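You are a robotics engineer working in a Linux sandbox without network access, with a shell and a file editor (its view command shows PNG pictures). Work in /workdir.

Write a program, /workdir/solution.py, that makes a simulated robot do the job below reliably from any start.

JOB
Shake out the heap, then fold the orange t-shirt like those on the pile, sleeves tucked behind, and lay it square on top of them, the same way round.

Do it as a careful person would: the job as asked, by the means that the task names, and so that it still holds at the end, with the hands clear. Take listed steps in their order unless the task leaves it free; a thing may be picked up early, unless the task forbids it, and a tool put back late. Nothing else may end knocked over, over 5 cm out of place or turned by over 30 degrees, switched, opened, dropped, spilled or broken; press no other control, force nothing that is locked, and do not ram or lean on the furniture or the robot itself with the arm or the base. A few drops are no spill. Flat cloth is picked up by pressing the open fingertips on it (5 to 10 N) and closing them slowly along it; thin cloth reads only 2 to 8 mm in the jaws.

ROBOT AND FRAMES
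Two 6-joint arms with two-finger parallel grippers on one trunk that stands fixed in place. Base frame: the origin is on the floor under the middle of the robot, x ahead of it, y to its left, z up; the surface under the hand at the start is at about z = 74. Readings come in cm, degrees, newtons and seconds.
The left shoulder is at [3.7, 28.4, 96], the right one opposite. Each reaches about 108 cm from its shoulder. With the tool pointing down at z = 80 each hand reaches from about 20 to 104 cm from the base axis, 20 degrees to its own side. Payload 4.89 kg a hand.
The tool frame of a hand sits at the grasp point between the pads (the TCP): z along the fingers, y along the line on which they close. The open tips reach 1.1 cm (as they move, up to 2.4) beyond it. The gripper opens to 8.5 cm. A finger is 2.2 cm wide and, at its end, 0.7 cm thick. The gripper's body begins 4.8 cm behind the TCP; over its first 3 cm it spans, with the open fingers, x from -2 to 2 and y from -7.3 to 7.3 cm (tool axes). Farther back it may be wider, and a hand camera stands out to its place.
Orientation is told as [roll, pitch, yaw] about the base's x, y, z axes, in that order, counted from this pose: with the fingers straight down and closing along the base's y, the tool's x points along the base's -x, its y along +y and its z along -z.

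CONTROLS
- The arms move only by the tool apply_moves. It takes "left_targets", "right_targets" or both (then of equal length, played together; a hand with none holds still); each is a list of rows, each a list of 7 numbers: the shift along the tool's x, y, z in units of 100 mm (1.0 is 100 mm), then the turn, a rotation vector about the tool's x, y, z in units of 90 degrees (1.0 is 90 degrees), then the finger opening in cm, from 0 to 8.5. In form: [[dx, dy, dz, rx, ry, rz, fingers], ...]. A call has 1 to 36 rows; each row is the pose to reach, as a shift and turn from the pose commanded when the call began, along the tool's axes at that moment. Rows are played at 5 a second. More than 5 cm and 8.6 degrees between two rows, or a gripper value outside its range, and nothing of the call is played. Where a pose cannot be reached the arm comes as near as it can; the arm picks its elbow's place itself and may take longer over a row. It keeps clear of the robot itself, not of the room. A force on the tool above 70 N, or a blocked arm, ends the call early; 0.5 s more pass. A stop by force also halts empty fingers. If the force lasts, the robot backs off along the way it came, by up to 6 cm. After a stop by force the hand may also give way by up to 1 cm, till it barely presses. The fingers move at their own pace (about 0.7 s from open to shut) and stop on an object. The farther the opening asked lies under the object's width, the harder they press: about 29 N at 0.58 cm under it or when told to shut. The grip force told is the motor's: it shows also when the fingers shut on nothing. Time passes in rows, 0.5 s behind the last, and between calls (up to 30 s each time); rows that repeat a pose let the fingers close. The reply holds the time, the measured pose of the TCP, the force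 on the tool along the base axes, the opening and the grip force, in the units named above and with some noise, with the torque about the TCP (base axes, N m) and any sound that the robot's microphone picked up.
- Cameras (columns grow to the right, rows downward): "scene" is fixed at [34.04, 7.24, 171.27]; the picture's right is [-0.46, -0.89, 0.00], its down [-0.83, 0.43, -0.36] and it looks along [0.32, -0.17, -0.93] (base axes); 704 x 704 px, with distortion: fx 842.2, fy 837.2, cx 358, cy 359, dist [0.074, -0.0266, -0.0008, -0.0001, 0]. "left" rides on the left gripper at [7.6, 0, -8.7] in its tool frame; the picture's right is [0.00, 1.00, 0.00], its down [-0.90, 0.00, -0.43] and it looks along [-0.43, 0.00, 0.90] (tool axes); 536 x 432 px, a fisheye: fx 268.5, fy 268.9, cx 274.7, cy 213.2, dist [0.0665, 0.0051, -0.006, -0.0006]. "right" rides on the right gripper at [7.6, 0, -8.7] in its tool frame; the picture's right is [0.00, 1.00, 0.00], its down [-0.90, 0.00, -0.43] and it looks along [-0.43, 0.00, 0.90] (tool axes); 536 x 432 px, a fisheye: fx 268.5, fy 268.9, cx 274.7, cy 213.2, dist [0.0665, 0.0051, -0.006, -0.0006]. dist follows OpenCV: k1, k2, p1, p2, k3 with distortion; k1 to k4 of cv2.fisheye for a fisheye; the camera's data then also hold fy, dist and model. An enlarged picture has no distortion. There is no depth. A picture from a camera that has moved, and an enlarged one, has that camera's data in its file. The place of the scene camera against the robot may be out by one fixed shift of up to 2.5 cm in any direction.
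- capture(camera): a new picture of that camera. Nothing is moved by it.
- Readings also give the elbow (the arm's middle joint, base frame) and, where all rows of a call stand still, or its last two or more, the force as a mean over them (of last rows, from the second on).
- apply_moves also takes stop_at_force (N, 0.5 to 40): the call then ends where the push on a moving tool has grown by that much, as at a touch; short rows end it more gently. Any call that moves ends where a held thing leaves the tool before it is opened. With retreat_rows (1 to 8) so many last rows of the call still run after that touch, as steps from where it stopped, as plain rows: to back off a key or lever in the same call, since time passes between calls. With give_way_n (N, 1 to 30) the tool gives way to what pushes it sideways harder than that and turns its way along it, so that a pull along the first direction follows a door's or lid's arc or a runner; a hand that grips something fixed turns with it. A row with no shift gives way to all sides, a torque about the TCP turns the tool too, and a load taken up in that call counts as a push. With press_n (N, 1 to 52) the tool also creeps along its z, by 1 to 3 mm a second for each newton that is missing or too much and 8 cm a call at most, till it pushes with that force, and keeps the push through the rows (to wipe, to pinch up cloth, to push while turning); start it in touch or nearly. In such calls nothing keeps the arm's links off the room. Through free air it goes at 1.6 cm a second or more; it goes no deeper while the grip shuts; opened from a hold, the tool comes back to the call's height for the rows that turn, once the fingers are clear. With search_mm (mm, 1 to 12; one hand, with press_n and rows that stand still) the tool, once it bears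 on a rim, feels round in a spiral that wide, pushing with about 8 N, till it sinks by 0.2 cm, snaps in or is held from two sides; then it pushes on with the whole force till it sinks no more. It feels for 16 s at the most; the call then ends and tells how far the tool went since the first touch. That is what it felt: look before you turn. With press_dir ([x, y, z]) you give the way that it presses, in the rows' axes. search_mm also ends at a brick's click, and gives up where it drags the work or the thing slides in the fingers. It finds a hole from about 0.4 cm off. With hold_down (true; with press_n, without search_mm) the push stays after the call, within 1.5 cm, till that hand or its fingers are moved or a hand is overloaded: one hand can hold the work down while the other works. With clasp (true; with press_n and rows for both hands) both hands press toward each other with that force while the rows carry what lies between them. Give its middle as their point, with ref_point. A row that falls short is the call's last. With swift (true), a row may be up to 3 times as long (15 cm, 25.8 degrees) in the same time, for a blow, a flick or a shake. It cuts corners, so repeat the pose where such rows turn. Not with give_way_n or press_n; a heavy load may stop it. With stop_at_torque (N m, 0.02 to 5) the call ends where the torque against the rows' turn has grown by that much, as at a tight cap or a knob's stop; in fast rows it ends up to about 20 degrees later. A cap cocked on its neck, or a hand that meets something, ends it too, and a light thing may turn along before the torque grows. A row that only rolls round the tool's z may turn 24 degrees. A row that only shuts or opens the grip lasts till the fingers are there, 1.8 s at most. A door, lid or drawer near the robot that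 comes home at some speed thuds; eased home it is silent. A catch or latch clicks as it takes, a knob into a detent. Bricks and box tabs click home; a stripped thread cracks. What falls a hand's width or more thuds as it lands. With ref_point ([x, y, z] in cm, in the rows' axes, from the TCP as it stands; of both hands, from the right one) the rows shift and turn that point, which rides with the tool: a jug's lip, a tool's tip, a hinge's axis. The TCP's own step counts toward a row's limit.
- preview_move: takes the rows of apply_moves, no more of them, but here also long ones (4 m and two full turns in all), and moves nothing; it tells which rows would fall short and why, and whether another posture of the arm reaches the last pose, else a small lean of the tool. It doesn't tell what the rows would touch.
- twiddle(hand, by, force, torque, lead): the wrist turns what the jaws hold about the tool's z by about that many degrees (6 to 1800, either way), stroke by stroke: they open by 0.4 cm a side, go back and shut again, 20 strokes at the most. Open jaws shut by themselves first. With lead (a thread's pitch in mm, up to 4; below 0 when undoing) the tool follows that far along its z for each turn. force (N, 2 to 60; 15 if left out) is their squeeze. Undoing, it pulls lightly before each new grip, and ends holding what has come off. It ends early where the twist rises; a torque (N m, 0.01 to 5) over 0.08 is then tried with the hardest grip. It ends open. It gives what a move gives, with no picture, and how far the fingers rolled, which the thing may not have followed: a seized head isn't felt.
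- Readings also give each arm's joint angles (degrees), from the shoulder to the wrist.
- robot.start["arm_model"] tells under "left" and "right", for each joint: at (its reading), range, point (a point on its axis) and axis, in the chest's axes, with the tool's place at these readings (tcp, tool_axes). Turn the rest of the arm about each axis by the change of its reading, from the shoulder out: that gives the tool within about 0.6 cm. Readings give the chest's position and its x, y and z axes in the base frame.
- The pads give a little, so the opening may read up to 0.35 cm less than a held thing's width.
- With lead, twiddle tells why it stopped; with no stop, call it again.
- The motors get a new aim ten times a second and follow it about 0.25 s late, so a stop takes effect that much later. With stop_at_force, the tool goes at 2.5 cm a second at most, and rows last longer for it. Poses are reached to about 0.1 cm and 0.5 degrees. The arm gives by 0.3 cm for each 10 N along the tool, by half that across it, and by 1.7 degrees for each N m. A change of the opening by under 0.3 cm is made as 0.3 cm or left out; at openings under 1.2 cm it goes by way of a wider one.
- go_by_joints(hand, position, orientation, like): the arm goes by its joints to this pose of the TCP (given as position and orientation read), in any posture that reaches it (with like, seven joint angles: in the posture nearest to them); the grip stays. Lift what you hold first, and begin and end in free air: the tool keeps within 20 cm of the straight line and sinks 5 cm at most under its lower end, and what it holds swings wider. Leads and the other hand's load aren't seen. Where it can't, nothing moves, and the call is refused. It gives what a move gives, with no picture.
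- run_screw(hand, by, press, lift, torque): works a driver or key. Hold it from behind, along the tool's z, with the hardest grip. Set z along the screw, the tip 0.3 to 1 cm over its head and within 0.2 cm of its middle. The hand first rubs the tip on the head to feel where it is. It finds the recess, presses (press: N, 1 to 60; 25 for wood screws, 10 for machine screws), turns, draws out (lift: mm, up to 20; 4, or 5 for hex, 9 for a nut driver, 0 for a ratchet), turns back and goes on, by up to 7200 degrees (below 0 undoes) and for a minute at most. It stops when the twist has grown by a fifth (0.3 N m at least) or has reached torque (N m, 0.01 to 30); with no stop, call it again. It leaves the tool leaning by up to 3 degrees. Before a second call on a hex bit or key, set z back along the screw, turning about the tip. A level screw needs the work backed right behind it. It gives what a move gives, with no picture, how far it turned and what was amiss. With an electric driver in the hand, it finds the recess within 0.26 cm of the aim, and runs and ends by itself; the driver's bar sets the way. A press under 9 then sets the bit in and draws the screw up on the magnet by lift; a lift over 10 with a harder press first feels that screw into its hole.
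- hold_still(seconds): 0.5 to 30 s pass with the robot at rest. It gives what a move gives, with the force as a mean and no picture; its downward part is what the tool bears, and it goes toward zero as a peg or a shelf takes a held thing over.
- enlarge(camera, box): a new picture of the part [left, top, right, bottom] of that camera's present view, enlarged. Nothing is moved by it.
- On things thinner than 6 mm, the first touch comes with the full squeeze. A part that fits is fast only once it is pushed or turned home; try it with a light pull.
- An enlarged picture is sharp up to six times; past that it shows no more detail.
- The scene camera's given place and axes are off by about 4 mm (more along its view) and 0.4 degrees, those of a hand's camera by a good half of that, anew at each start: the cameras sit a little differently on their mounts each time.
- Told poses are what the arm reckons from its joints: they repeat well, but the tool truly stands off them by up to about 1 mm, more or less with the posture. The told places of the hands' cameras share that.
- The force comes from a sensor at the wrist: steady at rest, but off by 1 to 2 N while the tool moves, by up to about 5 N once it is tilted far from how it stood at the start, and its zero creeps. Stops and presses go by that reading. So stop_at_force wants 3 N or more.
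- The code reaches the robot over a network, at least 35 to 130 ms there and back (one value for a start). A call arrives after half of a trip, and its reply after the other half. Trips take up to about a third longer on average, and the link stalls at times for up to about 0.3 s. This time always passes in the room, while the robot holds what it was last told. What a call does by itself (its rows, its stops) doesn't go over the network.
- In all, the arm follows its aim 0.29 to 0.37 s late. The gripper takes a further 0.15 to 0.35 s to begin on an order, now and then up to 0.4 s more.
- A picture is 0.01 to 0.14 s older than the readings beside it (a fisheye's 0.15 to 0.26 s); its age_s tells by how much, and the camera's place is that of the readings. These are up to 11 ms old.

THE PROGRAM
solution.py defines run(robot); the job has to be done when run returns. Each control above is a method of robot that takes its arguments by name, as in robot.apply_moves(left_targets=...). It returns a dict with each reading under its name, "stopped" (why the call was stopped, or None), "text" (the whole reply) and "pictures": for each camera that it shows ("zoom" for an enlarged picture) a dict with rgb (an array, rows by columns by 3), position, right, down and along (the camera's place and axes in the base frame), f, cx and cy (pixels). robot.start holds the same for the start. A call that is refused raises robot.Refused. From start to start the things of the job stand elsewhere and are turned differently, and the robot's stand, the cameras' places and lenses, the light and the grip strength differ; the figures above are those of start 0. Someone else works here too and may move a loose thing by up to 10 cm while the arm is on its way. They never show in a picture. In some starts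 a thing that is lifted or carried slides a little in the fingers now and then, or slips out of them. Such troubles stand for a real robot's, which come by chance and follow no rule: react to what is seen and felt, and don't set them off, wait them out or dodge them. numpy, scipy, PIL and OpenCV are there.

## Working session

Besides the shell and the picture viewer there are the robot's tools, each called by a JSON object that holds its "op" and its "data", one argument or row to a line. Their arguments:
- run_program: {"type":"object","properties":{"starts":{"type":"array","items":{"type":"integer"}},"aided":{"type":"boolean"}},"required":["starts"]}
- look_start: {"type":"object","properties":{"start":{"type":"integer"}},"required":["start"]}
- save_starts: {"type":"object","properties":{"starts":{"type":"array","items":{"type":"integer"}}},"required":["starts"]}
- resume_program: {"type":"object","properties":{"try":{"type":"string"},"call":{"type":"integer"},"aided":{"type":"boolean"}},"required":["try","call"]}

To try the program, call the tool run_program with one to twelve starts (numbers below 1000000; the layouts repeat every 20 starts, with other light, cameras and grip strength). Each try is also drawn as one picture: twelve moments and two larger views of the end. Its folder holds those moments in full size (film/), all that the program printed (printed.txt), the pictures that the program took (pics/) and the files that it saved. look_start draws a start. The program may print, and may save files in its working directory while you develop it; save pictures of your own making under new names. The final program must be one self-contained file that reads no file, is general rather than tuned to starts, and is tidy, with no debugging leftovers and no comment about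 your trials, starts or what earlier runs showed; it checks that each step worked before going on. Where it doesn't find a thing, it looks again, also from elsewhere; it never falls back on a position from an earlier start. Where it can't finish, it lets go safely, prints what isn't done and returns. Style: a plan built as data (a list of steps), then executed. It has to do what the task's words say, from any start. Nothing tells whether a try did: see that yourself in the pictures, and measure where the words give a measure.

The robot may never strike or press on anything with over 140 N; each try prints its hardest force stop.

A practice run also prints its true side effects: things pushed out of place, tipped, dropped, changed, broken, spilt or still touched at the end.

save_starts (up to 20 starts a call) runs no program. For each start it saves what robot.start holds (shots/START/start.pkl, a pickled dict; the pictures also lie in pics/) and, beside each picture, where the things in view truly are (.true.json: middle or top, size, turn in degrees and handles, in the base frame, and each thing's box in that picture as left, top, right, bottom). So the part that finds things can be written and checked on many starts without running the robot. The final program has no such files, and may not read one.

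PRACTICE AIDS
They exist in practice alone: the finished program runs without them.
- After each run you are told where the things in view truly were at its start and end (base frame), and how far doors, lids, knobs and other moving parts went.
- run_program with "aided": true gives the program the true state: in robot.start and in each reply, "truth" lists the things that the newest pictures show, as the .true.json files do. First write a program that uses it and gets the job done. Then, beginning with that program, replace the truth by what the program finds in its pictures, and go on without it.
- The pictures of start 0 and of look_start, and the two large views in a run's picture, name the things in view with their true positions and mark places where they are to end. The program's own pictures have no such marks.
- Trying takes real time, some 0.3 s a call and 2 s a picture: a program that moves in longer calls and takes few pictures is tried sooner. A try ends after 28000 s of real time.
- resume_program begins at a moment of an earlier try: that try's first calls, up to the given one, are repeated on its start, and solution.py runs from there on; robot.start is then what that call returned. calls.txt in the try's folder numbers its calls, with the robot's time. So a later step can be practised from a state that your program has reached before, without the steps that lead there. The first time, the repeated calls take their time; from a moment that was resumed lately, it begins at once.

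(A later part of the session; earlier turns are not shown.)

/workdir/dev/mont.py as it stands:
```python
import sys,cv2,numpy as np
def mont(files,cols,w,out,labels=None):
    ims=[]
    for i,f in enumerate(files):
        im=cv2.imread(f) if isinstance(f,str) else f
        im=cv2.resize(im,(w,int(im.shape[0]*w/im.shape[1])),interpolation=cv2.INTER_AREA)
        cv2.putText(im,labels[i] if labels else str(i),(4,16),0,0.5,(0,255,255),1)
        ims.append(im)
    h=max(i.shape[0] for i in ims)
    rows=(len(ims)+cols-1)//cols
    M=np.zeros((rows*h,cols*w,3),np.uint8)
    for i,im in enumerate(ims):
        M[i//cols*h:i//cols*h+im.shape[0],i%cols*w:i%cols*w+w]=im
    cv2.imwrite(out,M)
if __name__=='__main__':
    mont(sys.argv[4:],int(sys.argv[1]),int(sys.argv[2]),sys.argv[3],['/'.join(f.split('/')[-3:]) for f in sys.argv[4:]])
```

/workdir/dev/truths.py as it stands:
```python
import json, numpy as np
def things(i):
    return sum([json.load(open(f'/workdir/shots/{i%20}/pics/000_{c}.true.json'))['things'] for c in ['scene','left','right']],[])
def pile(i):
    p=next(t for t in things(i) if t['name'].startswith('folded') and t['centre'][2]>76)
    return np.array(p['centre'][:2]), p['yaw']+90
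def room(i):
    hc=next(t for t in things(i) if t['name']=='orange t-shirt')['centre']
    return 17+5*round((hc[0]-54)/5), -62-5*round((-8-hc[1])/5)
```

```bash
cd /workdir; head -c 28000 dev/src/d_job.py
```

```text
# ---------------------------------------------------------------- the job

TOLERANCE, STICKING_OUT = 2.5, 1.5
MEASURING_ERROR = 0.6
ROUNDED_EDGES = 1.02  # by this factor the pile is larger than it looks
SLIDE_PAST = 1.7  # the shirt goes so far past its place, so that the last fold can be pinched on top of the pile


@dataclass
class Hold:
    """Where a hand's shut fingers stand on the shirt, and from which bearing and how far they gather the cloth."""
    across: float
    up: float
    side: float
    opening: float
    sweep: float = 3.8

    def out(self, frame):
        return toward(frame.heading + self.side)


def as_ways(stations):
    return {h: [station[h] for station in stations] for h in stations[0]}


class Job:
    """What is known of the table, the pile and the shirt, and the steps that work on them."""

    def __init__(self, robot):
        self.robot, self.room = robot, Room()
        self.arms = Arms(robot, self.room)
        self.clutter = self.pile = self.pile_picture = self.stack = None
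        self.width = self.length = None
        self.shirt = self.neck = self.fold_depth = self.offset = None
        self.setbacks = 0
        self.last_round = False
        self.flaws = []

    def insist(self, neat, complaint):
        """A flaw that is only untidy sets the work back as long as there is time to do it again."""
        if neat:
            return
        if not self.last_round:
            raise Setback(complaint)
        self.flaws.append(complaint)

    # ------------------------------------------------------------ looking

    def overviews(self):
        """Pictures of the whole table from both hands; more of them from another place on demand."""
        arms = self.arms
        for x, z in (42, 143), (50, 152):
            tips = {h: at((x, 18 * SIDE[h]), z) for h in HANDS}
            ways = arms.swing(tips, dict.fromkeys(HANDS, 0), WIDE_OPEN)
            arms.move({h: ways[h][:-1] + [arms.reach(h, tips[h], 0, WIDE_OPEN, (8, 0))] for h in HANDS}, settle=2)
            yield {h: self.robot.capture(camera=h)["pictures"][h] for h in HANDS}

    def enlarged(self, hand, picture, points, height):
        pixels = project(picture, np.c_[points, np.full(len(points), height)])
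        last = np.subtract(picture["rgb"].shape[1::-1], 1)
        box = np.r_[np.maximum(pixels.min(0) - 18, 0), np.minimum(pixels.max(0) + 18, last)]
        return self.robot.enlarge(camera=hand, box=box.astype(int).tolist())["pictures"]["zoom"]

    def note_pile(self, picture):
        """Take the pile's place from a picture, if it lies free there."""
        boxes = folded_shirts(top_view(picture, self.room.pile_top - 1))
        if self.pile:
            boxes = [box for box in boxes if norm(box.middle - self.pile.middle) < 14
                     and abs(box.width - self.pile.width) + abs(box.length - self.pile.length) < 5]
        if boxes:
            self.pile = max(boxes, key=lambda box: box.width * box.length)
            self.room.right = self.pile.corners[:, 1].max() + 2
            self.room.wall = self.pile.corners[:, 1].min() - 2
        return bool(boxes)

    def view_pile(self):
        """An enlarged picture of the pile from right above it."""
        arms, middle = self.arms, self.pile.middle
        arms.move({"left": [arms.reach("left", (42, 18, 135), 0, WIDE_OPEN)],
                   "right": [arms.reach("right", at(middle + (4, 7), 135), 0, WIDE_OPEN, (-8, 0))]}, settle=3)
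        picture = self.robot.capture(camera="right")["pictures"]["right"]
        return self.enlarged("right", picture, middle + 1.4 * (self.pile.corners - middle), self.room.pile_top)

    def feel_pile_top(self):
        arms = self.arms
        above = arms.reach("right", at(self.pile.middle, TABLE_TOP + 14), 0, 3.0)
        arms.move({"right": [above]})
        arms.move({"right": [above.moved((0, 0, -13))]}, 0.2, stop_at_force=3)
        self.room.pile_top = arms.pose("right").tip[2]
        arms.move({"right": [above]})

    def measure_pile(self):
        """Find the pile's outline exactly, in a picture from above it."""
        for pictures in self.overviews():
            self.note_pile(pictures["right"])
            picture = self.view_pile()
            if self.note_pile(picture):
                self.pile_picture = picture
                self.width, self.length = ROUNDED_EDGES * self.pile.width, ROUNDED_EDGES * self.pile.length
                return
        raise Setback("the pile does not lie free")

    def find_shirt(self, thickness):
        """The outline of the shirt on the free part of the table, if it lies there."""
        height = TABLE_TOP + thickness / 2
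        for pictures in self.overviews():
            self.note_pile(pictures["right"])
            free = (GRID[..., 1] > self.room.right - 1) & (GRID[..., 0] > self.room.near) & ~self.clutter
            left, right = (is_orange(top_view(pictures[h], height)) for h in HANDS)
            for rough in patches(left & grown(right, 1) & free, 100):
                view = top_view(self.enlarged("left", pictures["left"], GRID[rough], height), height)
                for cloth in patches(is_orange(view) & grown(rough, 1), 50):
                    return Outline(cloth, view)
        return None

    def look(self, thickness=0.8):
        self.shirt = self.find_shirt(thickness)
        if not self.shirt:
            raise Setback("the shirt is not to be seen on the table")

    def find_on_pile(self):
        """The outline of the shirt on the pile, told from the pile by its shade, if it lies there."""
        height = self.room.pile_top + 0.8
        view = top_view(self.view_pile(), height)
        before, after = warmth(top_view(self.pile_picture, height)), warmth(view)
        around, inside = self.pile.beyond(GRID) < 7, self.pile.beyond(GRID) < -3
        shade = np.median(before[inside]) + np.median((after - before)[around & (after < 0) & (before < 0)])
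        orange = around & (after > ORANGE)
        self.stack = next((Outline(patch, view) for patch in patches(orange, 500)), None)
        other = orange & (np.abs(after - shade) > 0.018)
        return next((Outline(patch, view) for patch in patches(grown(grown(other, -0.6), 0.6), 100)), None)

    def look_on_pile(self):
        """Follow the shirt onto the pile. Returns how far its middle lies to the left of and beyond its place."""
        earlier, self.shirt = self.shirt, self.find_on_pile()
        if not self.shirt or not self.shirt.shows_print(self.pile, 13):
            raise Setback("the shirt does not lie face up on the pile")
        self.neck = self.shirt.follow_print(earlier, self.neck, self.pile.heading)
        return self.place_on_pile().local(self.neck.point(0, -self.fold_depth / 2)) + (0, self.fold_depth / 2)

    def place_on_pile(self):
        """Where the frame of the shirt's neck belongs."""
        return self.pile.shifted(0, (self.pile.length + self.fold_depth - COLLAR_TIPS) / 2)

    # ------------------------------------------------------------ handling cloth

    def close_on(self, poses, sides=dict.fromkeys(HANDS, (0, 0)), thickness=ONE_LAYER):
        """Press the open fingertips on the cloth and shut them along it, to end in these poses.

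        A hand that is given a side gathers from there alone: its other finger stands still and pins the cloth.
        """
        arms = self.arms

        def gaping(hand, share, shift):
            pose = poses[hand]
            opening = share * min(pose.opening + wider, WIDE_OPEN)
            aside = (share * pose.opening - opening / 2) * np.asarray(sides[hand])
            return pose.moved(at(aside, opening / 2 * abs(pose.axes[2, 1])) + shift, opening)

        for wider, force, enough in (0, 7, thickness), (1.3, 9, ONE_LAYER), (2.6, 10, ONE_LAYER):
            arms.move({h: [gaping(h, 1, (0, 0, z)) for z in (3, 0)] for h in poses}, stop_at_force=20)
            if any(arms.pose(h).tip[2] > gaping(h, 1, (0, 0, 2.5)).tip[2] for h in poses):
                raise Setback("something is in the hand's way")
            shares = [1, 0.8, 0.6, 0.4, 0.2, 0, 0, 0]
            arms.play({h: [gaping(h, share, 0.08 * (-1) ** i * pose.axes[:, 0] + (0, 0, -0.25))
                           for i, share in enumerate(shares)] for h, pose in poses.items()}, press_n=force)
            poses = {h: pose for h, pose in poses.items() if not arms.holds(h, enough)}
            if not poses:
                return
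            arms.move({h: [arms.pose(h).moved((0, 0, 3), 2.5)] for h in poses})
        raise Setback("the fingers caught no cloth")

    def pinch(self, spots, opening=5.0, slack=36.0, turn_after=0.0, height=TABLE_TOP + 0.6):
        """Pinch the cloth at each hand's (point, closing bearing); a hand without one waits aside."""
        arms = self.arms
        yaws, poses = dict.fromkeys(HANDS, 0), {}
        for h, (point, closing) in spots.items():
            yaws[h], poses[h] = arms.over(h, at(point, height), closing, opening, slack, turn_after)
        goal = {h: poses[h].lifted(16).tip if h in poses else at((36, 34 * SIDE[h]), 135) for h in HANDS}
        ways = arms.swing(goal, yaws, opening)
        arms.move({h: ways[h] + [poses[h].lifted(7)] if h in poses else ways[h] for h in HANDS})
        self.close_on(poses)

    def station(self, holds, frame, height, leans=None, swept=False, most_lag=0):
        """Both hands' poses at their holds with the shirt's frame there, leaning so along y or else with level tips.

        As far as its reach demands, the left hand lags behind by swinging round the right one.
        """
        def pose(hand, point, beside=None):
            yaw = frame.heading + wrap(holds[hand].side - 45, 180) - 45
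            return self.arms.reach(hand, at(point, height), yaw, 0.0, (0, leans[hand] if leans else 0), beside, not leans)

        points = {h: frame.point(hold.across, hold.up) + swept * hold.sweep * hold.out(frame) for h, hold in holds.items()}
        poses = {"right": pose("right", points["right"])}
        if "left" in holds:
            line = points["left"] - points["right"]
            options = [pose("left", points["right"] + norm(line) * toward(bearing(line) - lag), poses["right"])
                       for lag in range(0, most_lag + 1, 2)]
            poses["left"] = min(options, key=lambda option: option.strain)
        return poses

    def take_hold(self, holds, frame, height):
        """Pinch the holds through all their layers."""
        poses = {h: pose.moved(opening=holds[h].opening) for h, pose in self.station(holds, frame, height).items()}
        aside = {"left": (0, 10, 0), "right": (0, 0, 0)}
        self.arms.move({h: [pose.moved(aside[h] - 20 * pose.axes[:, 2]), pose.moved(-7 * pose.axes[:, 2])]
                        for h, pose in poses.items()})
        self.close_on(poses, {h: hold.out(frame) for h, hold in holds.items()}, SEVERAL_LAYERS)

    def landing(self, holds, frame, height, leans):
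        """The stations at which the holds are let go, and at which their sweeps end."""
        stations = [self.station(holds, frame, height, leans, swept) for swept in (False, True)]
        for pose in (pose for station in stations for pose in station.values()):
            pose.tip[2] += FINGER_WIDTH / 2 * abs(pose.axes[2, 0])
        return stations

    def shake(self, hands, depth):
        dips = [-depth, -depth, 0, 0] * 2
        self.arms.play({h: [self.arms.pose(h).moved((0, 0, dip)) for dip in dips] for h in hands}, swift=True)

    def let_go(self, ways, swept=None, step=4.8, back=()):
        """Follow these ways, open the fingers, sweep on to those poses to smooth the pinches away, and back off."""
        self.arms.move(ways, step)
        sweeps = {h: [way[-1].part_way(swept[h] if swept else way[-1], share).moved((0, 0, 0.3 * share), 4.3)
                      for share in (0.05, 0.12, 0.2, 1)] for h, way in ways.items()}
        for h, way in sweeps.items():
            way.append(way[-1].moved((0, 0, 3) - (2 if back else 8) * way[-1].axes[:, 2]))
            way += [station[h].moved(opening=4.3) for station in back]
        self.arms.move(sweeps, 4)

    def lane(self, half_width):
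        """The y along which something of this half width is laid: clear of the pile and easy to reach."""
        return max(self.room.right + half_width + 2, 0)

    def shake_by_one_end(self, hand):
        """Let the pinched shirt hang from one hand, shake it, and trail it across the table. Returns where it ends."""
        arms, room, side = self.arms, self.room, SIDE[hand]
        own, other = (room.left - 12, room.right + 12)[::side]
        start, end = np.array([room.near + 16, own]), np.array([room.near + 60, other])
        base = arms.base[hand][:2]
        end = base + unit(end - base) * min(100, norm(end - base))
        arms.move({hand: [arms.pose(hand).lifted(14), arms.reach(hand, at(start, TABLE_TOP + 92), -30 * side)]})
        self.shake([hand], 12)
        self.let_go({hand: [arms.reach(hand, at(start, TABLE_TOP + 78)),
                            arms.reach(hand, at(end, TABLE_TOP + 2.5), -40 * side)]})
        return end

    def take_two(self, spots, heading=0.0):
        """Pinch the left and the right hand's spot. Returns their distance and the yaws that face this heading."""
        across = spots[0][0] - spots[1][0]
        turn = wrap(heading + 90 - bearing(across))
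        self.pinch(dict(zip(HANDS, spots)), turn_after=turn)
        return norm(across), {h: self.arms.yaw[h] + turn for h in HANDS}

    def spread(self, spots, stretch):
        """Hang the shirt from two spots, pull it taut between them, shake it, and lay it out toward the robot."""
        arms, room = self.arms, self.room
        span, yaws = self.take_two(spots)
        start_x = min(room.far - 10, 93)
        end_x, y = (31, self.lane(39)) if span > 55 else (min(room.near + 6, 31), self.lane(31))
        hang = {h: at((start_x, y + SIDE[h] * (span / 2 - 1.5)), TABLE_TOP + 71) for h in HANDS}
        arms.move(arms.swing(hang, yaws, rise=9))
        taut = {h: [arms.pose(h).moved((0, SIDE[h] * stretch / 2, 0))] for h in HANDS}
        arms.move(taut, 0.5, stop_at_force=3)
        self.shake(HANDS, 8)
        tops = {h: arms.pose(h).moved((0, 0, -8)) for h in HANDS}
        self.let_go({h: [top] + arms.line(h, top.tip, (end_x, top.tip[1], TABLE_TOP + 1.5), 2)
                     for h, top in tops.items()})
        self.look()

    def turn_round(self, spots):
        """Turn the shirt by its hem corners: a quarter turn, a change of hands, and another quarter turn."""
        arms, room = self.arms, self.room
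        span, yaws = self.take_two(spots, -90)

        def tips(y, heading, height):
            frame = Frame(np.array([room.near + 34, y]), heading)
            return {h: at(frame.point(SIDE[h] * (span / 2 - 0.5), 0), TABLE_TOP + height) for h in HANDS}

        high, low, end = tips(-12, -65, 66), tips(max(room.right + 7, -26), -90, 26), tips(7, -81, 1.5)
        arms.move(arms.swing(high, {h: yaws[h] + 25 for h in HANDS}, rise=9))
        self.let_go({h: [arms.reach(h, low[h], yaws[h]), arms.reach(h, end[h])] for h in HANDS})
        self.look()
        self.spread([self.shirt.corner(end[h][:2] + (5 * SIDE[h], 8)) for h in ("right", "left")], 10)

    def put_down(self):
        """Lay what hangs from the hands on the free part of the table."""
        arms = self.arms
        tips = {h: arms.pose(h).tip for h in HANDS}
        holding = [h for h in HANDS if arms.holds(h) and tips[h][2] > self.room.pile_top + 9]
        if not holding:
            return
        half_span = norm(tips["left"] - tips["right"]) / 2 - 1 if len(holding) == 2 else 16

        def goal(x, height):
            return {h: at((self.room.near + x, self.lane(35) + SIDE[h] * half_span), TABLE_TOP + height) for h in HANDS}

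        yaws = {h: -90 * SIDE[h] if half_span < 15 else arms.yaw[h] for h in HANDS}
        arms.move(arms.swing(goal(55, 66), yaws, rise=8 * all(tip[2] < 110 for tip in tips.values())))
        self.let_go({h: [arms.reach(h, tip)] for h, tip in goal(18, 4).items()})

    def withdraw(self, hand, first):
        """Open one hand and take it up and to its own side, beginning with these shares of the way along x, y, z."""
        arms = self.arms
        pose = arms.pose(hand).moved(opening=max(arms.grip[hand], 4.5))
        if arms.grip[hand] < pose.opening:
            arms.play({hand: [pose] * 3})
        rest = arms.reach(hand, (50, 30 * SIDE[hand], 130))
        if norm(rest.tip - pose.tip) > 2:
            arms.move({hand: [pose.moved(first * (rest.tip - pose.tip)), rest]})

    def recover(self):
        """After a setback: lay the shirt down and free both hands, whatever stands in the way of one of them."""
        ways_out = [(0.15, 0.1, 0.4), (0, 0.5, 0.08), (0.6, 0, 0.08), (0, 0, 0.5)]
        for action, *arguments in [(self.put_down,)] + [(self.withdraw, h, first) for first in ways_out for h in HANDS]:
            try:
                action(*arguments)
            except Setback as trouble:
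                print(f"While letting go: {trouble}")

    # ------------------------------------------------------------ the steps

    def survey(self):
        room = self.room
        pictures = next((pictures for pictures in self.overviews() if self.note_pile(pictures["right"])), None)
        if not pictures:
            raise Setback("no pile of folded shirts is to be seen")
        views = [top_view(pictures[h], TABLE_TOP) for h in HANDS]
        room.near, room.far = table_edges(views)
        starts = [GRID[thing][:, 1].min() for thing in patches(things_on_table(views[0], room), 4)]
        room.left = min([y for y in starts if y > room.right + 55] + [room.right + 90])
        self.clutter = grown(is_orange(views[0]) & (GRID[..., 1] >= room.left), 1.5)
        self.feel_pile_top()
        self.measure_pile()

    def shake_out(self):
        shirt = self.find_shirt(0.8)
        if shirt:
            spot = shirt.corner(shirt.farthest_from(shirt.middle), 2.5 + 2 * (self.setbacks % 3))
            hand, height = "left" if spot[0][1] > 0 else "right", TABLE_TOP + 0.8
        else:
            shirt = self.find_on_pile()
            if not shirt:
                raise Setback("the shirt is neither on the table nor on the pile")
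            spot = shirt.corner(self.pile.point(7, 9), 0)[0], self.pile.heading + 90
            hand, height = "right", self.room.pile_top + 1.8
        self.pinch({hand: spot}, 6, height=height)
        end = self.shake_by_one_end(hand)
        self.look()
        spot = self.shirt.corner(self.shirt.farthest_from(end))
        hand = "left" if spot[0][1] > 0 else "right"
        self.pinch({hand: spot})
        self.shake_by_one_end(hand)
        self.look()
        if norm(np.ptp(self.shirt.points, axis=0)) < 50:
            raise Setback("the shirt still lies in a heap")

    def spread_by(self, points):
        self.spread([self.shirt.corner(point) for point in sorted(points, key=bearing, reverse=True)], 22)

    def spread_by_hem(self, hem):
        """Lay the shirt out from its hem corners, turned round if it would otherwise come to lie face down."""
        corners = sorted((hem.point(side * (HALF_BODY + 2), -2) for side in (1, -1)), key=bearing, reverse=True)
        turns_over = toward(hem.heading) @ toward(bearing(corners[0] - corners[1]) - 90) < 0
        spots = [self.shirt.corner(corner) for corner in corners]
        if self.shirt.shows_print(hem) if turns_over else abs(wrap(hem.heading)) < 20:
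            self.turn_round(spots)
        else:
            self.spread(spots, 10)

    def open_up(self):
        end = self.shirt.farthest_from(self.shirt.middle)
        self.spread_by([end, self.shirt.farthest_from(end)])
        if self.shirt.area < 1400:
            raise Setback("the shirt stays bunched")

    def lay_flat(self):
        for _ in range(9):
            shirt, hem = self.shirt, self.shirt.hem()
            self.neck, gap = shirt.neck()
            flat = gap < 0.7 and np.diff(shirt.extents(self.neck, 0, [-32, -42, -52])).min() > 2 * HALF_BODY - 1.2
            if flat and shirt.shows_print(self.neck, 2.2):
                return
            if hem and (abs(wrap(hem.heading)) >= 20 or flat and not shirt.shows_print(hem)):
                self.spread_by_hem(hem)
            else:
                self.spread_by(shirt.free_ends())
        raise Setback("the shirt does not lie flat and face up")

    def find_folds(self, thickness):
        """Look at the shirt once its lower half is behind. Returns how far the fold lies below the neck."""
        self.look(thickness)
        shirt = self.shirt
        top = shirt.points[:, 0].max()
        guess = Frame(np.array([top - 1.5, self.neck.origin[1]]), 0)
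        neck, gap = min((shirt.fit([COLLAR], Frame(guess.point(across, 0), 0)) for across in (-4, 0, 4)),
                        key=lambda fit: fit[1])
        depth = -np.median(shirt.extents(neck, 1, np.arange(-10, 11))[:, 0])
        self.neck, _ = shirt.fit([COLLAR, [(0, -depth), (12, -depth)]], neck)
        if abs(depth + COLLAR_TIPS - self.length) > 6 or not shirt.shows_print(neck, 4):
            raise Setback("the fold came undone")
        self.insist(gap < 0.8, "the collar does not lie flat")
        return depth

    def fold_lower_half(self):
        arms, neck = self.arms, self.neck
        depth, y = self.length - 1.7, self.lane(31)
        self.pinch({h: (neck.point(20 * SIDE[h], -depth), neck.heading) for h in HANDS}, 4.2, 0)
        ends = {h: at((37, y + 20.2 * SIDE[h]), TABLE_TOP + 1.5) for h in HANDS}
        hang = {h: ends[h] + (depth + 8, 0, depth + 1.5) for h in HANDS}
        arms.move({h: [arms.pose(h).moved((0, 0, 10)), arms.reach(h, hang[h], arms.yaw[h] - neck.heading)]
                   for h in HANDS}, settle=2)
        ways = {h: arms.line(h, hang[h], ends[h], 4) for h in HANDS}
        self.let_go(ways, {h: way[-1].moved((-4, 0, 0)) for h, way in ways.items()}, 3.5)
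        self.neck = Frame(np.array([35 + depth, y]), 0)
        self.fold_depth = self.find_folds(1.2)
        excess = self.fold_depth + COLLAR_TIPS - self.length
        self.insist(abs(excess) < 0.7 * TOLERANCE, "the fold is not at the pile's length")

    def tuck(self, hand, holds, start, end, surface, travel, height):
        """Fold the side of this hand behind, with its sleeve, while the shirt's frame goes from start to end."""
        side = SIDE[hand]
        leans = {hand: -20 * side, OTHER[hand]: 0}

        def stations(frame, shares):
            return [self.station(holds, frame.shifted(-side * inward * travel, 1.4 * inward),
                                 surface + 2 + up * (height - 2), leans, most_lag=24) for inward, up in shares]

        self.take_hold(holds, start, surface + 0.8)
        self.arms.move(as_ways(stations(start, [(0.3, 0.34), (0.65, 0.67), (1, 1)])), 4, settle=2)
        last, swept = self.landing(holds, end, surface + 2, leans)
        self.let_go(as_ways(stations(end, [(1, 0.91), (0.65, 0.6), (0.3, 0.29)]) + [last]), swept, 2)

    def right_edge(self):
        """How far the shirt reaches to the right of its midline, from the fold up to the shoulder."""
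        return -self.shirt.extents(self.neck, 0, np.arange(3 - self.fold_depth, -5))[:, 0]

    def tuck_right_side(self):
        half = self.width / 2
        holds = {"left": Hold(4.3 - half, -8.7, -90, 6.8), "right": Hold(2.9 - half, 3.3 - self.fold_depth, -90, 5.5)}
        self.tuck("right", holds, self.neck, self.neck.shifted(-1, 0), TABLE_TOP, 22, 26)
        self.fold_depth = self.find_folds(1.6)
        self.insist(np.abs(self.right_edge() - half).max() < TOLERANCE, "the right side is not straight")

    def slide_onto_pile(self):
        """Carry the folded side over the pile, as far as the left hand reaches; the open side trails."""
        self.measure_pile()
        top, leans = self.room.pile_top, dict.fromkeys(HANDS, -24)
        edge = self.right_edge()
        holds = {"left": Hold(6.3 - edge[:4].mean(), 5.2 - self.fold_depth, 180, 6.2),
                 "right": Hold(4.3 - edge[-4:].mean(), -6.5, -90, 5.5, 1.8)}
        for short in range(12):
            goal = self.place_on_pile().shifted(short - SLIDE_PAST, 0)
            last, swept = self.landing(holds, goal, top + 1.9, leans)
            if not last["left"].strain and not swept["left"].strain:
                break
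        self.take_hold(holds, self.neck, TABLE_TOP + 1.2)
        start = self.neck.shifted(-3, 0)
        distance = norm(goal.origin - start.origin)
        stations = [self.station(holds, start, TABLE_TOP + 4)]
        stations += [self.station(holds, goal.toward(start, min(rest / distance, 0.8)), top + 7.5, leans, most_lag=8)
                     for rest in (27, 18, 9)]
        self.let_go(as_ways(stations + [last]), swept, 3.2, stations[:1:-1])

    def draw_into_place(self):
        """With the right hand alone, draw the folded side on until it lies along the pile's edge."""
        top, leans = self.room.pile_top, {"right": -24}
        goal = self.place_on_pile().shifted(-SLIDE_PAST, 0)
        self.offset = self.look_on_pile()
        for _ in range(2):
            if self.offset[0] < 0.2:
                break
            holds = {"right": Hold(4.3 - np.median(self.right_edge()), -1 - self.fold_depth / 2, -90, 5.5, 1.8)}
            self.take_hold(holds, self.neck, top + 1.2)
            last, swept = self.landing(holds, goal, top + 1.9, leans)
            self.let_go(as_ways([self.station(holds, self.neck, top + 1.9), last]), swept, 1.5)
            self.offset = self.look_on_pile()
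        if norm(self.offset) > 5:
            raise Setback("the shirt has not come to lie over the pile")

    def tuck_left_side(self):
        half, top = self.width / 2, self.room.pile_top
        across, up = self.offset
        start = self.place_on_pile().shifted(min(across, -1.2), up)
        fold = max(-self.fold_depth, start.local(self.pile.origin)[1])
        holds = {"left": Hold(half - 2.7, fold + 3, 90, 5.5), "right": Hold(half - 4.1, -7.6, 114, 7.2)}
        corner = self.station(holds, start, top + 8)["left"]
        if corner.strain or abs(corner.axes[2, 1]) > 0.04:
            holds["left"] = Hold(half - 2.7, fold + 3.4, 165, 4.2, 3)
        self.tuck("left", holds, start, start.shifted(0.3 - min(across, 0), -up / 2), top, 18.5, 21)

    def check_stack(self):
        self.look_on_pile()
        shirt, pile = self.shirt, self.pile
        box, stack = shirt.box(), self.stack.box()
        bare = grown(self.stack.mask & ~shirt.mask, -TOLERANCE / 2).any()
        over = max(stack.width - pile.width, stack.length - pile.length) > TOLERANCE
        self.insist(not bare and not over, "it does not lie square on the pile")
        misfit = max(abs(box.width - self.width), abs(box.length - self.length))
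        self.insist(misfit < TOLERANCE - MEASURING_ERROR, "it has not the pile's size")
        self.insist(box.beyond(shirt.points).max() < STICKING_OUT, "something sticks out")
        self.insist(self.stack.is_smooth(), "it is not smooth")


@dataclass
class Step:
    name: str
    action: Callable


PLAN = [
    Step("find the table and the pile", Job.survey),
    Step("shake out the heap", Job.shake_out),
    Step("pull the shirt open", Job.open_up),
    Step("lay it flat and face up", Job.lay_flat),
    Step("fold the lower half behind", Job.fold_lower_half),
    Step("tuck the right side and sleeve behind", Job.tuck_right_side),
    Step("bring the folded side over the pile", Job.slide_onto_pile),
    Step("draw it to the pile's edge", Job.draw_into_place),
    Step("tuck the left side and sleeve behind and lay the shirt down", Job.tuck_left_side),
    Step("see that it lies square on the pile", Job.check_stack),
]
RESTART_STEP = 1
MOST_SETBACKS = 12
LAST_ROUND_AFTER_S = 1500


def run(robot):
    job, index = Job(robot), 0
    while index < len(PLAN):
        step = PLAN[index]
        try:
            step
```

```bash
cd /workdir; tail -c +28001 dev/src/d_job.py
```

```text
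.action(job)
            index += 1
        except Setback as setback:
            print(f"Could not {step.name}: {setback}")
            job.setbacks += 1
            job.recover()
            if job.last_round or job.setbacks > MOST_SETBACKS:
                print("Not done: " + "; ".join(step.name for step in PLAN[index:]))
                return
            job.last_round = job.arms.state["clock"] > LAST_ROUND_AFTER_S
            index = min(index, RESTART_STEP)
    print("The shirt lies folded on the pile.")
    for flaw in job.flaws:
        print(f"Not done neatly: {flaw}")
```

```bash
cd /workdir; ls dev dev/*/ | head -80; ls runs | wc -l; ls runs | sed 's/_start.*//' | uniq -c | tr '\n' ' '; ls /tmp/w | tr '\n' ' '; cat dev/var.py | head -30; wc -l dev/hooks2.py; ls *.md dev/*.md dev/*.txt 2>/dev/null; grep -l -i "def carry\|def place\|def lay_on_pile\|def stack" runs/*/solution.py | sed 's/_start.*//' | uniq | tr '\n' ' '
```

```text
dev:
build.sh
bx.sh
core.py
e1.py
e2.py
e3.py
e4.py
e5.py
e6.py
e7.py
fake.py
hooks.py
hooks2.py
kin.py
lib0.py
lib1.py
m.png
m2.png
m_left.png
m_right.png
m_scene.png
main.py
mkres.py
mont.py
piles.py
src
src_v017
src_v021
src_v025
src_v033
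src_v040
stereo.py
truths.py
var.py
vis.py
x1.py
x2.py
x2b.py
x3.py
x4.py
x5.py
x6.py
x6v.py
x7.py
x7v.py
xlib.py

dev/src/:
a_base.py
b_arms.py
c_vision.py
d_job.py

dev/src_v017/:
a_base.py
b_arms.py
c_vision.py
d_job.py

dev/src_v021/:
a_base.py
b_arms.py
c_vision.py
d_job.py

dev/src_v025/:
a_base.py
b_arms.py
c_vision.py
d_job.py

dev/src_v033/:
a_base.py
b_arms.py
c_vision.py
d_job.py

dev/src_v040/:
a_base.py
134
      1 002       1 003       4 004      12 005       1 006       1 007       1 008       1 009       1 010       1 011       1 012      12 013       1 014       1 015       1 016      12 017       1 018       1 019       1 020       1 021       1 022       1 023      12 024       4 025      12 026       1 027       1 028       1 029       1 030       1 031       1 032      12 033       1 034       1 035       1 036       1 037       1 038       1 039      12 040      12 041 a.png b.png c.py chk.py cl.py cl2.py cl3.py col.py corners.py ed.py f fin.py fk.sh fk0.txt fk1.txt fk10.txt fk12.txt fk13.txt fk14.txt fk15.txt fk16.txt fk18.txt fk19.txt fk2.txt fk3.txt fk4.txt fk5.txt fk7.txt fk8.txt fk9.txt flat.py full.py hemchk.py hf.py last.sh look01_final.pkl look01_heap.pkl look01_start.pkl look01_tablefinal.pkl look02_drag.pkl look02_hem.pkl look03_drag.pkl look03_half.pkl look03_tuck.pkl look04_diag.pkl look04_tuck.pkl look05_final.pkl look05_side.pkl look05_sleeves.pkl look05_tuck.pkl look06_final.pkl look06_hem.pkl look06_side.pkl look07_sidefold.pkl look07_sleevefold.pkl look08_sidefold.pkl look08_sleevefold.pkl look09_final.pkl look09_hemfold.pkl look10_final.pkl lt.py m0.py ov.py p.py pm.py r.py r2.py r3.py r4.py res.sh seg.py show.py show2.py st.py sum.sh sv.py t.py th.py tmpl.py tr.py tv.py v6.sh v7.sh z.png zoom.py 
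STRICT = True
LAST_ROUND_AFTER_S = 600
def configure(robot): pass
63 dev/hooks2.py
runs/013 runs/014 runs/015 runs/016 runs/017 runs/018 runs/019 runs/020 runs/021 runs/022 runs/023 runs/024 runs/025 runs/026 runs/027 runs/028 runs/029 runs/030 runs/031 runs/032 runs/033 runs/034 runs/035 runs/036 runs/037 runs/038 runs/039 runs/040 runs/041 
```

```bash
cd /workdir; cat dev/hooks2.py; cat /tmp/w/last.sh; cat /tmp/w/fin.py; ls runs/041_start140 runs/041_start140/pics | head -120 | tr '\n' ' '
```

```text
import time as _time, pickle as _pickle
class _Spy:
    def __init__(self, robot):
        self._r = robot; self.start = robot.start; self.Refused = robot.Refused; self.n = 0; self.clock = robot.start['clock']; self.truth = robot.start.get('truth'); self.pics = {}; self.k = 0; self.step = ''
    def shirt(self):
        return next((t for t in (self.truth or []) if t['name'] == 'orange t-shirt'), None)
    def __getattr__(self, name):
        f = getattr(self._r, name)
        def call(**kw):
            t = _time.time(); r = f(**kw); self.n += 1
            if r.get('truth') and any(t['name'] == 'orange t-shirt' for t in r['truth']): self.truth = r['truth']
            self.pics.update(r.get('pictures') or {})
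            if name == 'apply_moves':
                hs = [h for h in ('left', 'right') if h + '_targets' in kw]
                print('   #%d rows %d t %.1f +%.1f real %.0f' % (self.n, len(kw[hs[0] + '_targets']), r['clock'], r['clock'] - self.clock, _time.time() - t),
                      *['%s %s %s o%.2f F%s' % (h[0].upper(), np.round(r[h + '_position'], 1).tolist(), np.round(r[h + '_orientation']).astype(int).tolist(), r[h + '_opening'], r[h + '_wrist_force']) for h in hs],
                      {k: v for k, v in kw.items() if 'targets' not in k} or '', (r['stopped'] or '')[:90],
                      *[l for l in r['text'].split('\n') if not l.startswith(('left_', 'right_', 'chest', 'clock', 'left joints', 'right joints', 'stopped', 'stops so'))])
            self.clock = r.get('clock', self.clock)
            return r
        return call
def _dump(job, kind, o):
    s = job.robot; s.k += 1
    _pickle.dump(dict(pics=dict(s.pics), truth=s.truth, room=dict(job.room.__dict__), call=s.n, pile=dict(job.pile.__dict__), neck=job.neck and dict(job.neck.__dict__), depth=job.fold_depth, pile_top=job.room.pile_top, before=job.pile_picture if kind == 'final' else None), open('look%02d_%s.pkl' % (s.k, kind), 'wb'))
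    t = s.shirt()
    print('LOOK', s.k, kind, 'call', s.n, 'area', o and o.area, t and (t['own_corners'], t['neck'], t['lies_open'], t['top_z']))
def _wrap(name, after=None, before=None):
    f = getattr(Job, name)
    def g(self, *a, **k):
        if before: before(self, *a)
        r = f(self, *a, **k)
        if after: after(self, r)
        return r
    setattr(Job, name, g)
_wrap('find_shirt', lambda j, o: _dump(j, j.robot.step, o))
_wrap('find_on_pile', lambda j, o: _dump(j, 'final', o))
_wrap('measure_pile', lambda j, o: print('PILE', j.pile.middle.round(2), j.pile, j.room))
def _neck(j, r):
    b, u = j.shirt.box(), j.stack.box(); d = cv2.distanceTransform((j.stack.mask & ~j.shirt.mask).astype(np.uint8), cv2.DIST_L2, 5).max() * CELL * 2
    print('ONPILE mid', r.round(1), 'turn %.1f' % (j.neck.heading - j.pile.heading), 'edge', j.right_edge()[::5].round(1), 'box %.1f x %.1f' % (b.width, b.length), 'stack %.1f x %.1f' % (u.width, u.length), 'bare %.1f out %.1f crease %.1f' % (d, b.beyond(j.shirt.points).max(), area(creases(j.stack.view) & j.stack.mask)))
_wrap('look_on_pile', _neck)
_wrap('find_folds', lambda j, d: print('FOLDS depth %.1f' % d, j.neck.origin.round(1), round(j.neck.heading, 1), 'edges', j.shirt.extents(j.neck, 0, np.arange(2 - d, -4, 4)).T.round(1).tolist()))
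_wrap('turn_round', None, lambda j, *a: print('TURN ROUND'))
def _insist(self, neat, complaint):
    if not neat:
        print('FLAW', complaint)
        if STRICT and not self.last_round: raise Setback(complaint)
Job.insist = _insist
def _named(step):
    f = step.action
    def g(job, *a):
        job.robot.step = f.__name__.replace('_', '') + ''.join(a); print('STEP', step.name, 'call', job.robot.n, 't', job.robot.clock)
        return f(job, *a)
    step.action = g
for _s in PLAN: _named(_s)
_run = run
def run(robot):
    try:
        spy = _Spy(robot); configure(spy); _run(spy)
    finally:
        print('.' * 10 + '\n' + (' ' * 199 + '\n') * 14)
cd /workdir; python3 /tmp/w/fin.py ${4:-6} ${5:-330} ${3:-/tmp/w/a.png} $(for d in $(ls -d runs/$1_* | sort -t t -k3 -n); do ls $d/look*.pkl | tail -${2:-1} | head -1; done)
"""usage: fin.py cols width out globs : final/packet views in the true pile frame"""
import sys, glob, pickle, os, re
sys.path.insert(0,'/workdir/dev')
import numpy as np, cv2
from main import *
from mont import mont
import truths
def view(pic, frame, z, half=(22,26), res=0.1):
    us=np.arange(half[0],-half[0],-res); vs=np.arange(half[1],-half[1],-res)
    U,V=np.meshgrid(us,vs)
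    G=frame.point(U,V)
    px=project(pic,np.dstack([G,np.full(G.shape[:2],z)])).astype(np.float32)
    im=cv2.remap(pic['rgb'],px[...,0],px[...,1],cv2.INTER_CUBIC)[...,::-1].copy()
    g=150/np.median(im[200:320,150:290,2])
    im=np.clip(im*g*1.25,0,255).astype(np.uint8)
    def P(p):
        l=frame.local(np.asarray(p)); return np.stack([(half[0]-l[...,0])/res,(half[1]-l[...,1])/res],-1).astype(np.int32)
    return im,P
def outline_table(d,th=1.6):
    pic=d['pics']['zoom']; room=d['room']
    m=is_orange(top_view(pic,74+th/2))&(GRID[...,1]>room['right']-1)&(GRID[...,1]<room['left'])
    return Outline(patches(m,50)[0],top_view(pic,74+th/2))
if __name__=='__main__':
    fs=[]
    for p in sys.argv[4:]: fs+=sorted(glob.glob(p),key=lambda f:(f.split('/')[-2][:3],int(re.search(r'start(\d+)',f)[1]),f))
    ims=[];labs=[]
    for f in fs:
        d=pickle.load(open(f,'rb')); pic=d['pics']['zoom']; s=int(re.search(r'start(\d+)',f)[1])
        if 'final' in f:
            c,h=truths.pile(s); pb=Box(**d['pile'])
            if norm(pb.middle-c)>2.5: c,h=pb.middle+(0.4,-0.4),pb.heading+2
            fr=Frame(c,h); im,P=view(pic,fr,78.8)
        else:
            b=outline_table(d).box(); fr=Frame(b.middle,b.heading); im,P=view(pic,fr,74.8)
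        cs=fr.point(np.array([1,-1,-1,1])*14.3,np.array([-1,-1,1,1])*18.6)
        cv2.polylines(im,[P(cs)],True,(0,255,0),1)
        ims.append(im); labs.append(f.split('/')[-2]+' '+os.path.basename(f)[4:-4])
    mont(ims,int(sys.argv[1]),int(sys.argv[2]),sys.argv[3],labs)
runs/041_start140: calls.txt film film.png look01_shakeout.pkl look02_shakeout.pkl look03_shakeout.pkl look04_openup.pkl look05_layflat.pkl look06_layflat.pkl look07_foldlowerhalf.pkl look08_tuckrightside.pkl look09_final.pkl look10_final.pkl pics printed.txt solution.py  runs/041_start140/pics: 000_left.json 000_left.png 000_right.json 000_right.png 000_scene.json 000_scene.png 002_left.json 002_left.png 003_right.json 003_right.png 012_left.json 012_left.png 013_right.json 013_right.png 016_right.json 016_right.png 017_zoom.json 017_zoom.png 019_left.json 019_left.png 020_right.json 020_right.png 021_zoom.json 021_zoom.png 035_left.json 035_left.png 036_right.json 036_right.png 037_zoom.json 037_zoom.png 050_left.json 050_left.png 051_right.json 051_right.png 052_zoom.json 052_zoom.png 066_left.json 066_left.png 067_right.json 067_right.png 069_zoom.json 069_zoom.png 082_left.json 082_left.png 083_right.json 083_right.png 084_zoom.json 084_zoom.png 097_left.json 097_left.png 098_right.json 098_right.png 099_zoom.json 099_zoom.png 109_left.json 109_left.png 110_right.json 110_right.png 111_zoom.json 111_zoom.png 121_left.json 121_left.png 122_right.json 122_right.png 123_zoom.json 123_zoom.png 125_left.json 125_left.png 126_right.json 126_right.png 128_right.json 128_right.png 129_zoom.json 129_zoom.png 138_right.json 138_right.png 139_zoom.json 139_zoom.png 149_right.json 149_right.png 150_zoom.json 150_zoom.png 
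```

```bash
cd /workdir; for f in x3 x4 x5 x6; do echo "=== $f"; wc -l dev/$f.py; cut -c1-170 dev/$f.py | head -70; done; grep -n "Step(" dev/src_v017/d_job.py dev/src_v021/d_job.py dev/src_v025/d_job.py | cut -c1-150
```

```text
=== x3
56 dev/x3.py
STRICT = False
def configure(robot): pass
def final(job):
    job.view_pile(); _dump(job, 'final', None)
def both(arms, tips, yaws, leans=None, openings={}):
    leans = leans or dict.fromkeys(HANDS, (0, 0))
    right = arms.reach('right', tips['right'], yaws['right'], openings.get('right'), leans['right'])
    return {'left': arms.reach('left', tips['left'], yaws['left'], openings.get('left'), leans['left'], right), 'right': right}
def ways(st): return {h: [s[h] for s in st] for h in HANDS}
def station(job, frame, holds, across, z, up=0, leans=None, slack=0, opened=False):
    mid = (holds['left'][1] + holds['right'][1]) / 2
    return both(job.arms, {h: at(frame.point(holds[h][0] + across, holds[h][1] + up + slack * np.sign(mid - holds[h][1])), z) for h in HANDS}, {h: frame.heading + holds[h
def pinch2(job, frame, holds, z):
    st = [station(job, frame, holds, 0, z + dz, opened=True) for dz in (25, 7, 0)]
    job.arms.move(ways(st[:2])); job.close_on(st[-1])
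def release(job, ends, sweeps, opening=4.0):
    job.arms.move({h: [e.moved(at(s * np.array(sweeps[h]), rise), opening) for s, rise in [(0, -0.2), (0.06, -0.4), (0.12, -0.4), (1, -0.4), (1, 3), (0.5, 11)]] for h, e 
def tuck_right(job):
    arms, neck, depth = job.arms, job.neck, job.fold_depth
    holds = {'right': (-13.6, 3 - depth, 0, 5.5), 'left': (-13.2, -9, 0, 7)}
    pinch2(job, neck, holds, TABLE_TOP + 0.6)
    leans = {'right': (0, 20), 'left': (0, 0)}
    S = lambda a, z, up=0: station(job, neck, holds, a, TABLE_TOP + z, up, leans)
    arms.move(ways([S(7, 10, 0.3), S(22, 26, 1)]), 4, settle=2)
    job.robot.capture(camera='scene')
    job.let_go(ways([S(22, 23, 1), S(10, 12, 0.5), S(-2, 2)]), -4.5 * neck.axes[0], 3.5)
    job.fold_depth = job.find_folds(1.6)
def drag(job, target):
    arms, neck, depth, top = job.arms, job.neck, job.fold_depth, job.pile_top
    holds = {'left': (-7, 3 - depth, -90, 7), 'right': (-11.3, -6.5, 0, 5.5)}
    pinch2(job, neck, holds, TABLE_TOP + 1.1)
    S = lambda f, a, z, lean=0: station(job, f, holds, a, z, 0, dict.fromkeys(HANDS, (0, lean)), 0.3)
    st = [S(neck, -3, 78), S(target, 36, 82, -8), S(target, 27, 85, -16), S(target, 12, 84, -24), S(target, 0, top + 2.2, -24)]
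    arms.move(ways(st), 3)
    release(job, st[-1], {'left': -3 * target.axes[1], 'right': -2 * target.axes[0]})
def tuck_on_pile(job, neck):
    arms, top, depth = job.arms, job.pile_top, job.fold_depth
    holds = {'left': (13, 3 - depth, -90, 6), 'right': (13, -7, -90, 8)}
    pinch2(job, neck, holds, top + 0.6)
    S = lambda a, z, up=0: station(job, neck, holds, a, top + z, up, {'left': (0, -20), 'right': (0, 0)}, 0.6)
    arms.move(ways([S(-6, 8.7, 0.3), S(-13, 15.3, 0.6), S(-20, 22, 1)]), 4, settle=2)
    job.robot.capture(camera='scene')
    st = [S(-14.5, 15.3, 0.6), S(-7, 8.7, 0.3), S(0, 2.2)]
    arms.move(ways(st), 3.5)
    release(job, st[-1], {'left': -3 * neck.axes[1], 'right': 4 * neck.axes[1]})
def run(robot):
    job = Job(robot); restore(job); job.pile_top = job.room.pile_top = 77.9
    job.neck = Frame(np.array([70, job.lane(31)]), 0)
    job.fold_depth = job.find_folds(1.2)
    tuck_right(job)
    pile = Frame(job.pile.middle, job.pile.heading + 1.2)
    target = Frame(pile.point(0, (job.fold_depth - 1.3) / 2), pile.heading)
    drag(job, target)
    final(job)
    tuck_on_pile(job, target)
    final(job)
=== x4
32 dev/x4.py
STRICT = False
def configure(robot): pass
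def final(job):
    job.view_pile(); _dump(job, 'final', None)
def both(arms, tips, yaws, leans=None, openings={}):
    leans = leans or dict.fromkeys(HANDS, (0, 0))
    right = arms.reach('right', tips['right'], yaws['right'], openings.get('right'), leans['right'])
    return {'left': arms.reach('left', tips['left'], yaws['left'], openings.get('left'), leans['left'], right), 'right': right}
def ways(st): return {h: [s[h] for s in st] for h in HANDS}
def station(job, frame, holds, across, z, up=0, leans=None, slack=0, opened=False):
    mid = (holds['left'][1] + holds['right'][1]) / 2
    return both(job.arms, {h: at(frame.point(holds[h][0] + across, holds[h][1] + up + slack * np.sign(mid - holds[h][1])), z) for h in HANDS}, {h: frame.heading + holds[h
def pinch2(job, frame, holds, z):
    st = [station(job, frame, holds, 0, z + dz, opened=True) for dz in (25, 7, 0)]
    job.arms.move(ways(st[:2])); job.close_on(st[-1])
def release(job, ends, sweeps, opening=4.0):
    job.arms.move({h: [e.moved(at(s * np.array(sweeps[h]), rise), opening) for s, rise in [(0, -0.2), (0.06, -0.4), (0.12, -0.4), (1, -0.4), (1, 3), (0.5, 11)]] for h, e 
def tuck_on_pile(job, neck):
    arms, top, depth = job.arms, job.pile_top, job.fold_depth
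    holds = {'left': (12, 3.5 - depth, 0, 5.5), 'right': (11.3, -8.5, 0, 6.5)}
    pinch2(job, neck, holds, top + 0.6)
    S = lambda a, z, up=0: station(job, neck, holds, a, top + z, up, {'left': (0, -20), 'right': (0, 0)}, 0)
    arms.move(ways([S(-6, 8.7, 0.3), S(-13, 15.3, 0.6), S(-20, 21, 1)]), 4, settle=2)
    job.robot.capture(camera='scene')
    job.let_go(ways([S(-20, 19, 1), S(-9, 8.7, 0.3), S(0.5, 2)]), 3 * neck.axes[0], 3.5)
def run(robot):
    job = Job(robot); restore(job); job.pile_top = job.room.pile_top = 77.9
    job.fold_depth = 35.6
    pile = Frame(job.pile.middle, job.pile.heading + 1.2)
    target = Frame(pile.point(0, (job.fold_depth - 1.3) / 2), pile.heading)
    tuck_on_pile(job, target)
    final(job)
=== x5
9 dev/x5.py
STRICT = False
def configure(robot): pass
def resumed(job):
    restore(job)
    job.neck = Frame(np.array([70, job.lane(31)]), 0)
    job.fold_depth = job.find_folds(1.2)
    job.feel_pile_top()
    job.last_round = True
PLAN[:5] = [Step('resume', resumed)]
=== x6
15 dev/x6.py
STRICT = False
def configure(robot): pass
_tuck = Job.tuck
def resumed(job):
    restore(job)
    job.fold_depth, job.offset = 36.2, np.array([-1.5, -0.7])
    half, depth = job.pile.width / 2, job.fold_depth
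    def tuck(self, hand, holds, *a):
        holds['left'] = VARIANT
        _tuck(self, hand, holds, *a)
    Job.tuck = tuck
    job.tuck_left_side()
    job.view_pile(); _dump(job, 'final', None)
PLAN[:] = [Step('resume', resumed)]
MOST_SETBACKS = 0
dev/src_v017/d_job.py:392:    Step("find the table and the pile", Job.survey),
dev/src_v017/d_job.py:393:    Step("shake out the heap", Job.shake_out),
dev/src_v017/d_job.py:394:    Step("open the shirt until its hem is free", Job.open_up),
dev/src_v017/d_job.py:395:    Step("lay it flat and face up", Job.lay_flat),
dev/src_v017/d_job.py:396:    Step("fold the lower half behind", Job.fold_lower_half),
dev/src_v017/d_job.py:397:    Step("tuck the left side and sleeve behind", Job.tuck_side, ("left",)),
dev/src_v017/d_job.py:398:    Step("tuck the right side and sleeve behind", Job.tuck_side, ("right",)),
dev/src_v017/d_job.py:399:    Step("lay it square on the pile", Job.lay_on_pile),
dev/src_v021/d_job.py:392:    Step("find the table and the pile", Job.survey),
dev/src_v021/d_job.py:393:    Step("shake out the heap", Job.shake_out),
dev/src_v021/d_job.py:394:    Step("open the shirt until its hem is free", Job.open_up),
dev/src_v021/d_job.py:395:    Step("lay it flat and face up", Job.lay_flat),
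dev/src_v021/d_job.py:396:    Step("fold the lower half behind", Job.fold_lower_half),
dev/src_v021/d_job.py:397:    Step("tuck the left side and sleeve behind", Job.tuck_side, ("left",)),
dev/src_v021/d_job.py:398:    Step("tuck the right side and sleeve behind", Job.tuck_side, ("right",)),
dev/src_v021/d_job.py:399:    Step("lay it square on the pile", Job.lay_on_pile),
dev/src_v025/d_job.py:500:    Step("find the table and the pile", Job.survey),
dev/src_v025/d_job.py:501:    Step("shake out the heap", Job.shake_out),
dev/src_v025/d_job.py:502:    Step("open the shirt until its hem is free", Job.open_up),
dev/src_v025/d_job.py:503:    Step("lay it flat and face up", Job.lay_flat),
dev/src_v025/d_job.py:504:    Step("fold the lower half behind", Job.fold_lower_half),
dev/src_v025/d_job.py:505:    Step("tuck the right side and sleeve behind", Job.tuck_right_side),
dev/src_v025/d_job.py:506:    Step("bring the folded side over the pile", Job.slide_onto_pile),
dev/src_v025/d_job.py:507:    Step("draw it to the pile's edge", Job.draw_into_place),
dev/src_v025/d_job.py:508:    Step("tuck the left side and sleeve behind and lay the shirt down", Job.tuck_left_side),
dev/src_v025/d_job.py:509:    Step("see that it lies square on the pile", Job.check_stack),
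```

```bash
cd /workdir; ls -d runs/01[3-9]* runs/02[0-4]* runs/02[7-9]* runs/03[0-2]* | grep -v "013_\|017_" | tr '\n' ' '; echo; python3 /tmp/w/fin.py 6 300 /tmp/w/a.png $(for d in runs/01[4-9]* runs/02[0-3]*; do ls $d/look*final.pkl 2>/dev/null | tail -1; done) 2>&1 | tail -3
```

```text
runs/014_start3 runs/015_start3 runs/016_start3 runs/018_start38 runs/019_start38 runs/020_start38 runs/021_start38 runs/022_start38 runs/023_start38 runs/024_start40 runs/024_start42 runs/024_start43 runs/024_start44 runs/024_start45 runs/024_start47 runs/024_start49 runs/024_start52 runs/024_start53 runs/024_start54 runs/024_start56 runs/024_start59 runs/027_start67 runs/028_start67 runs/029_start67 runs/030_start67 runs/031_start67 runs/032_start67 
```

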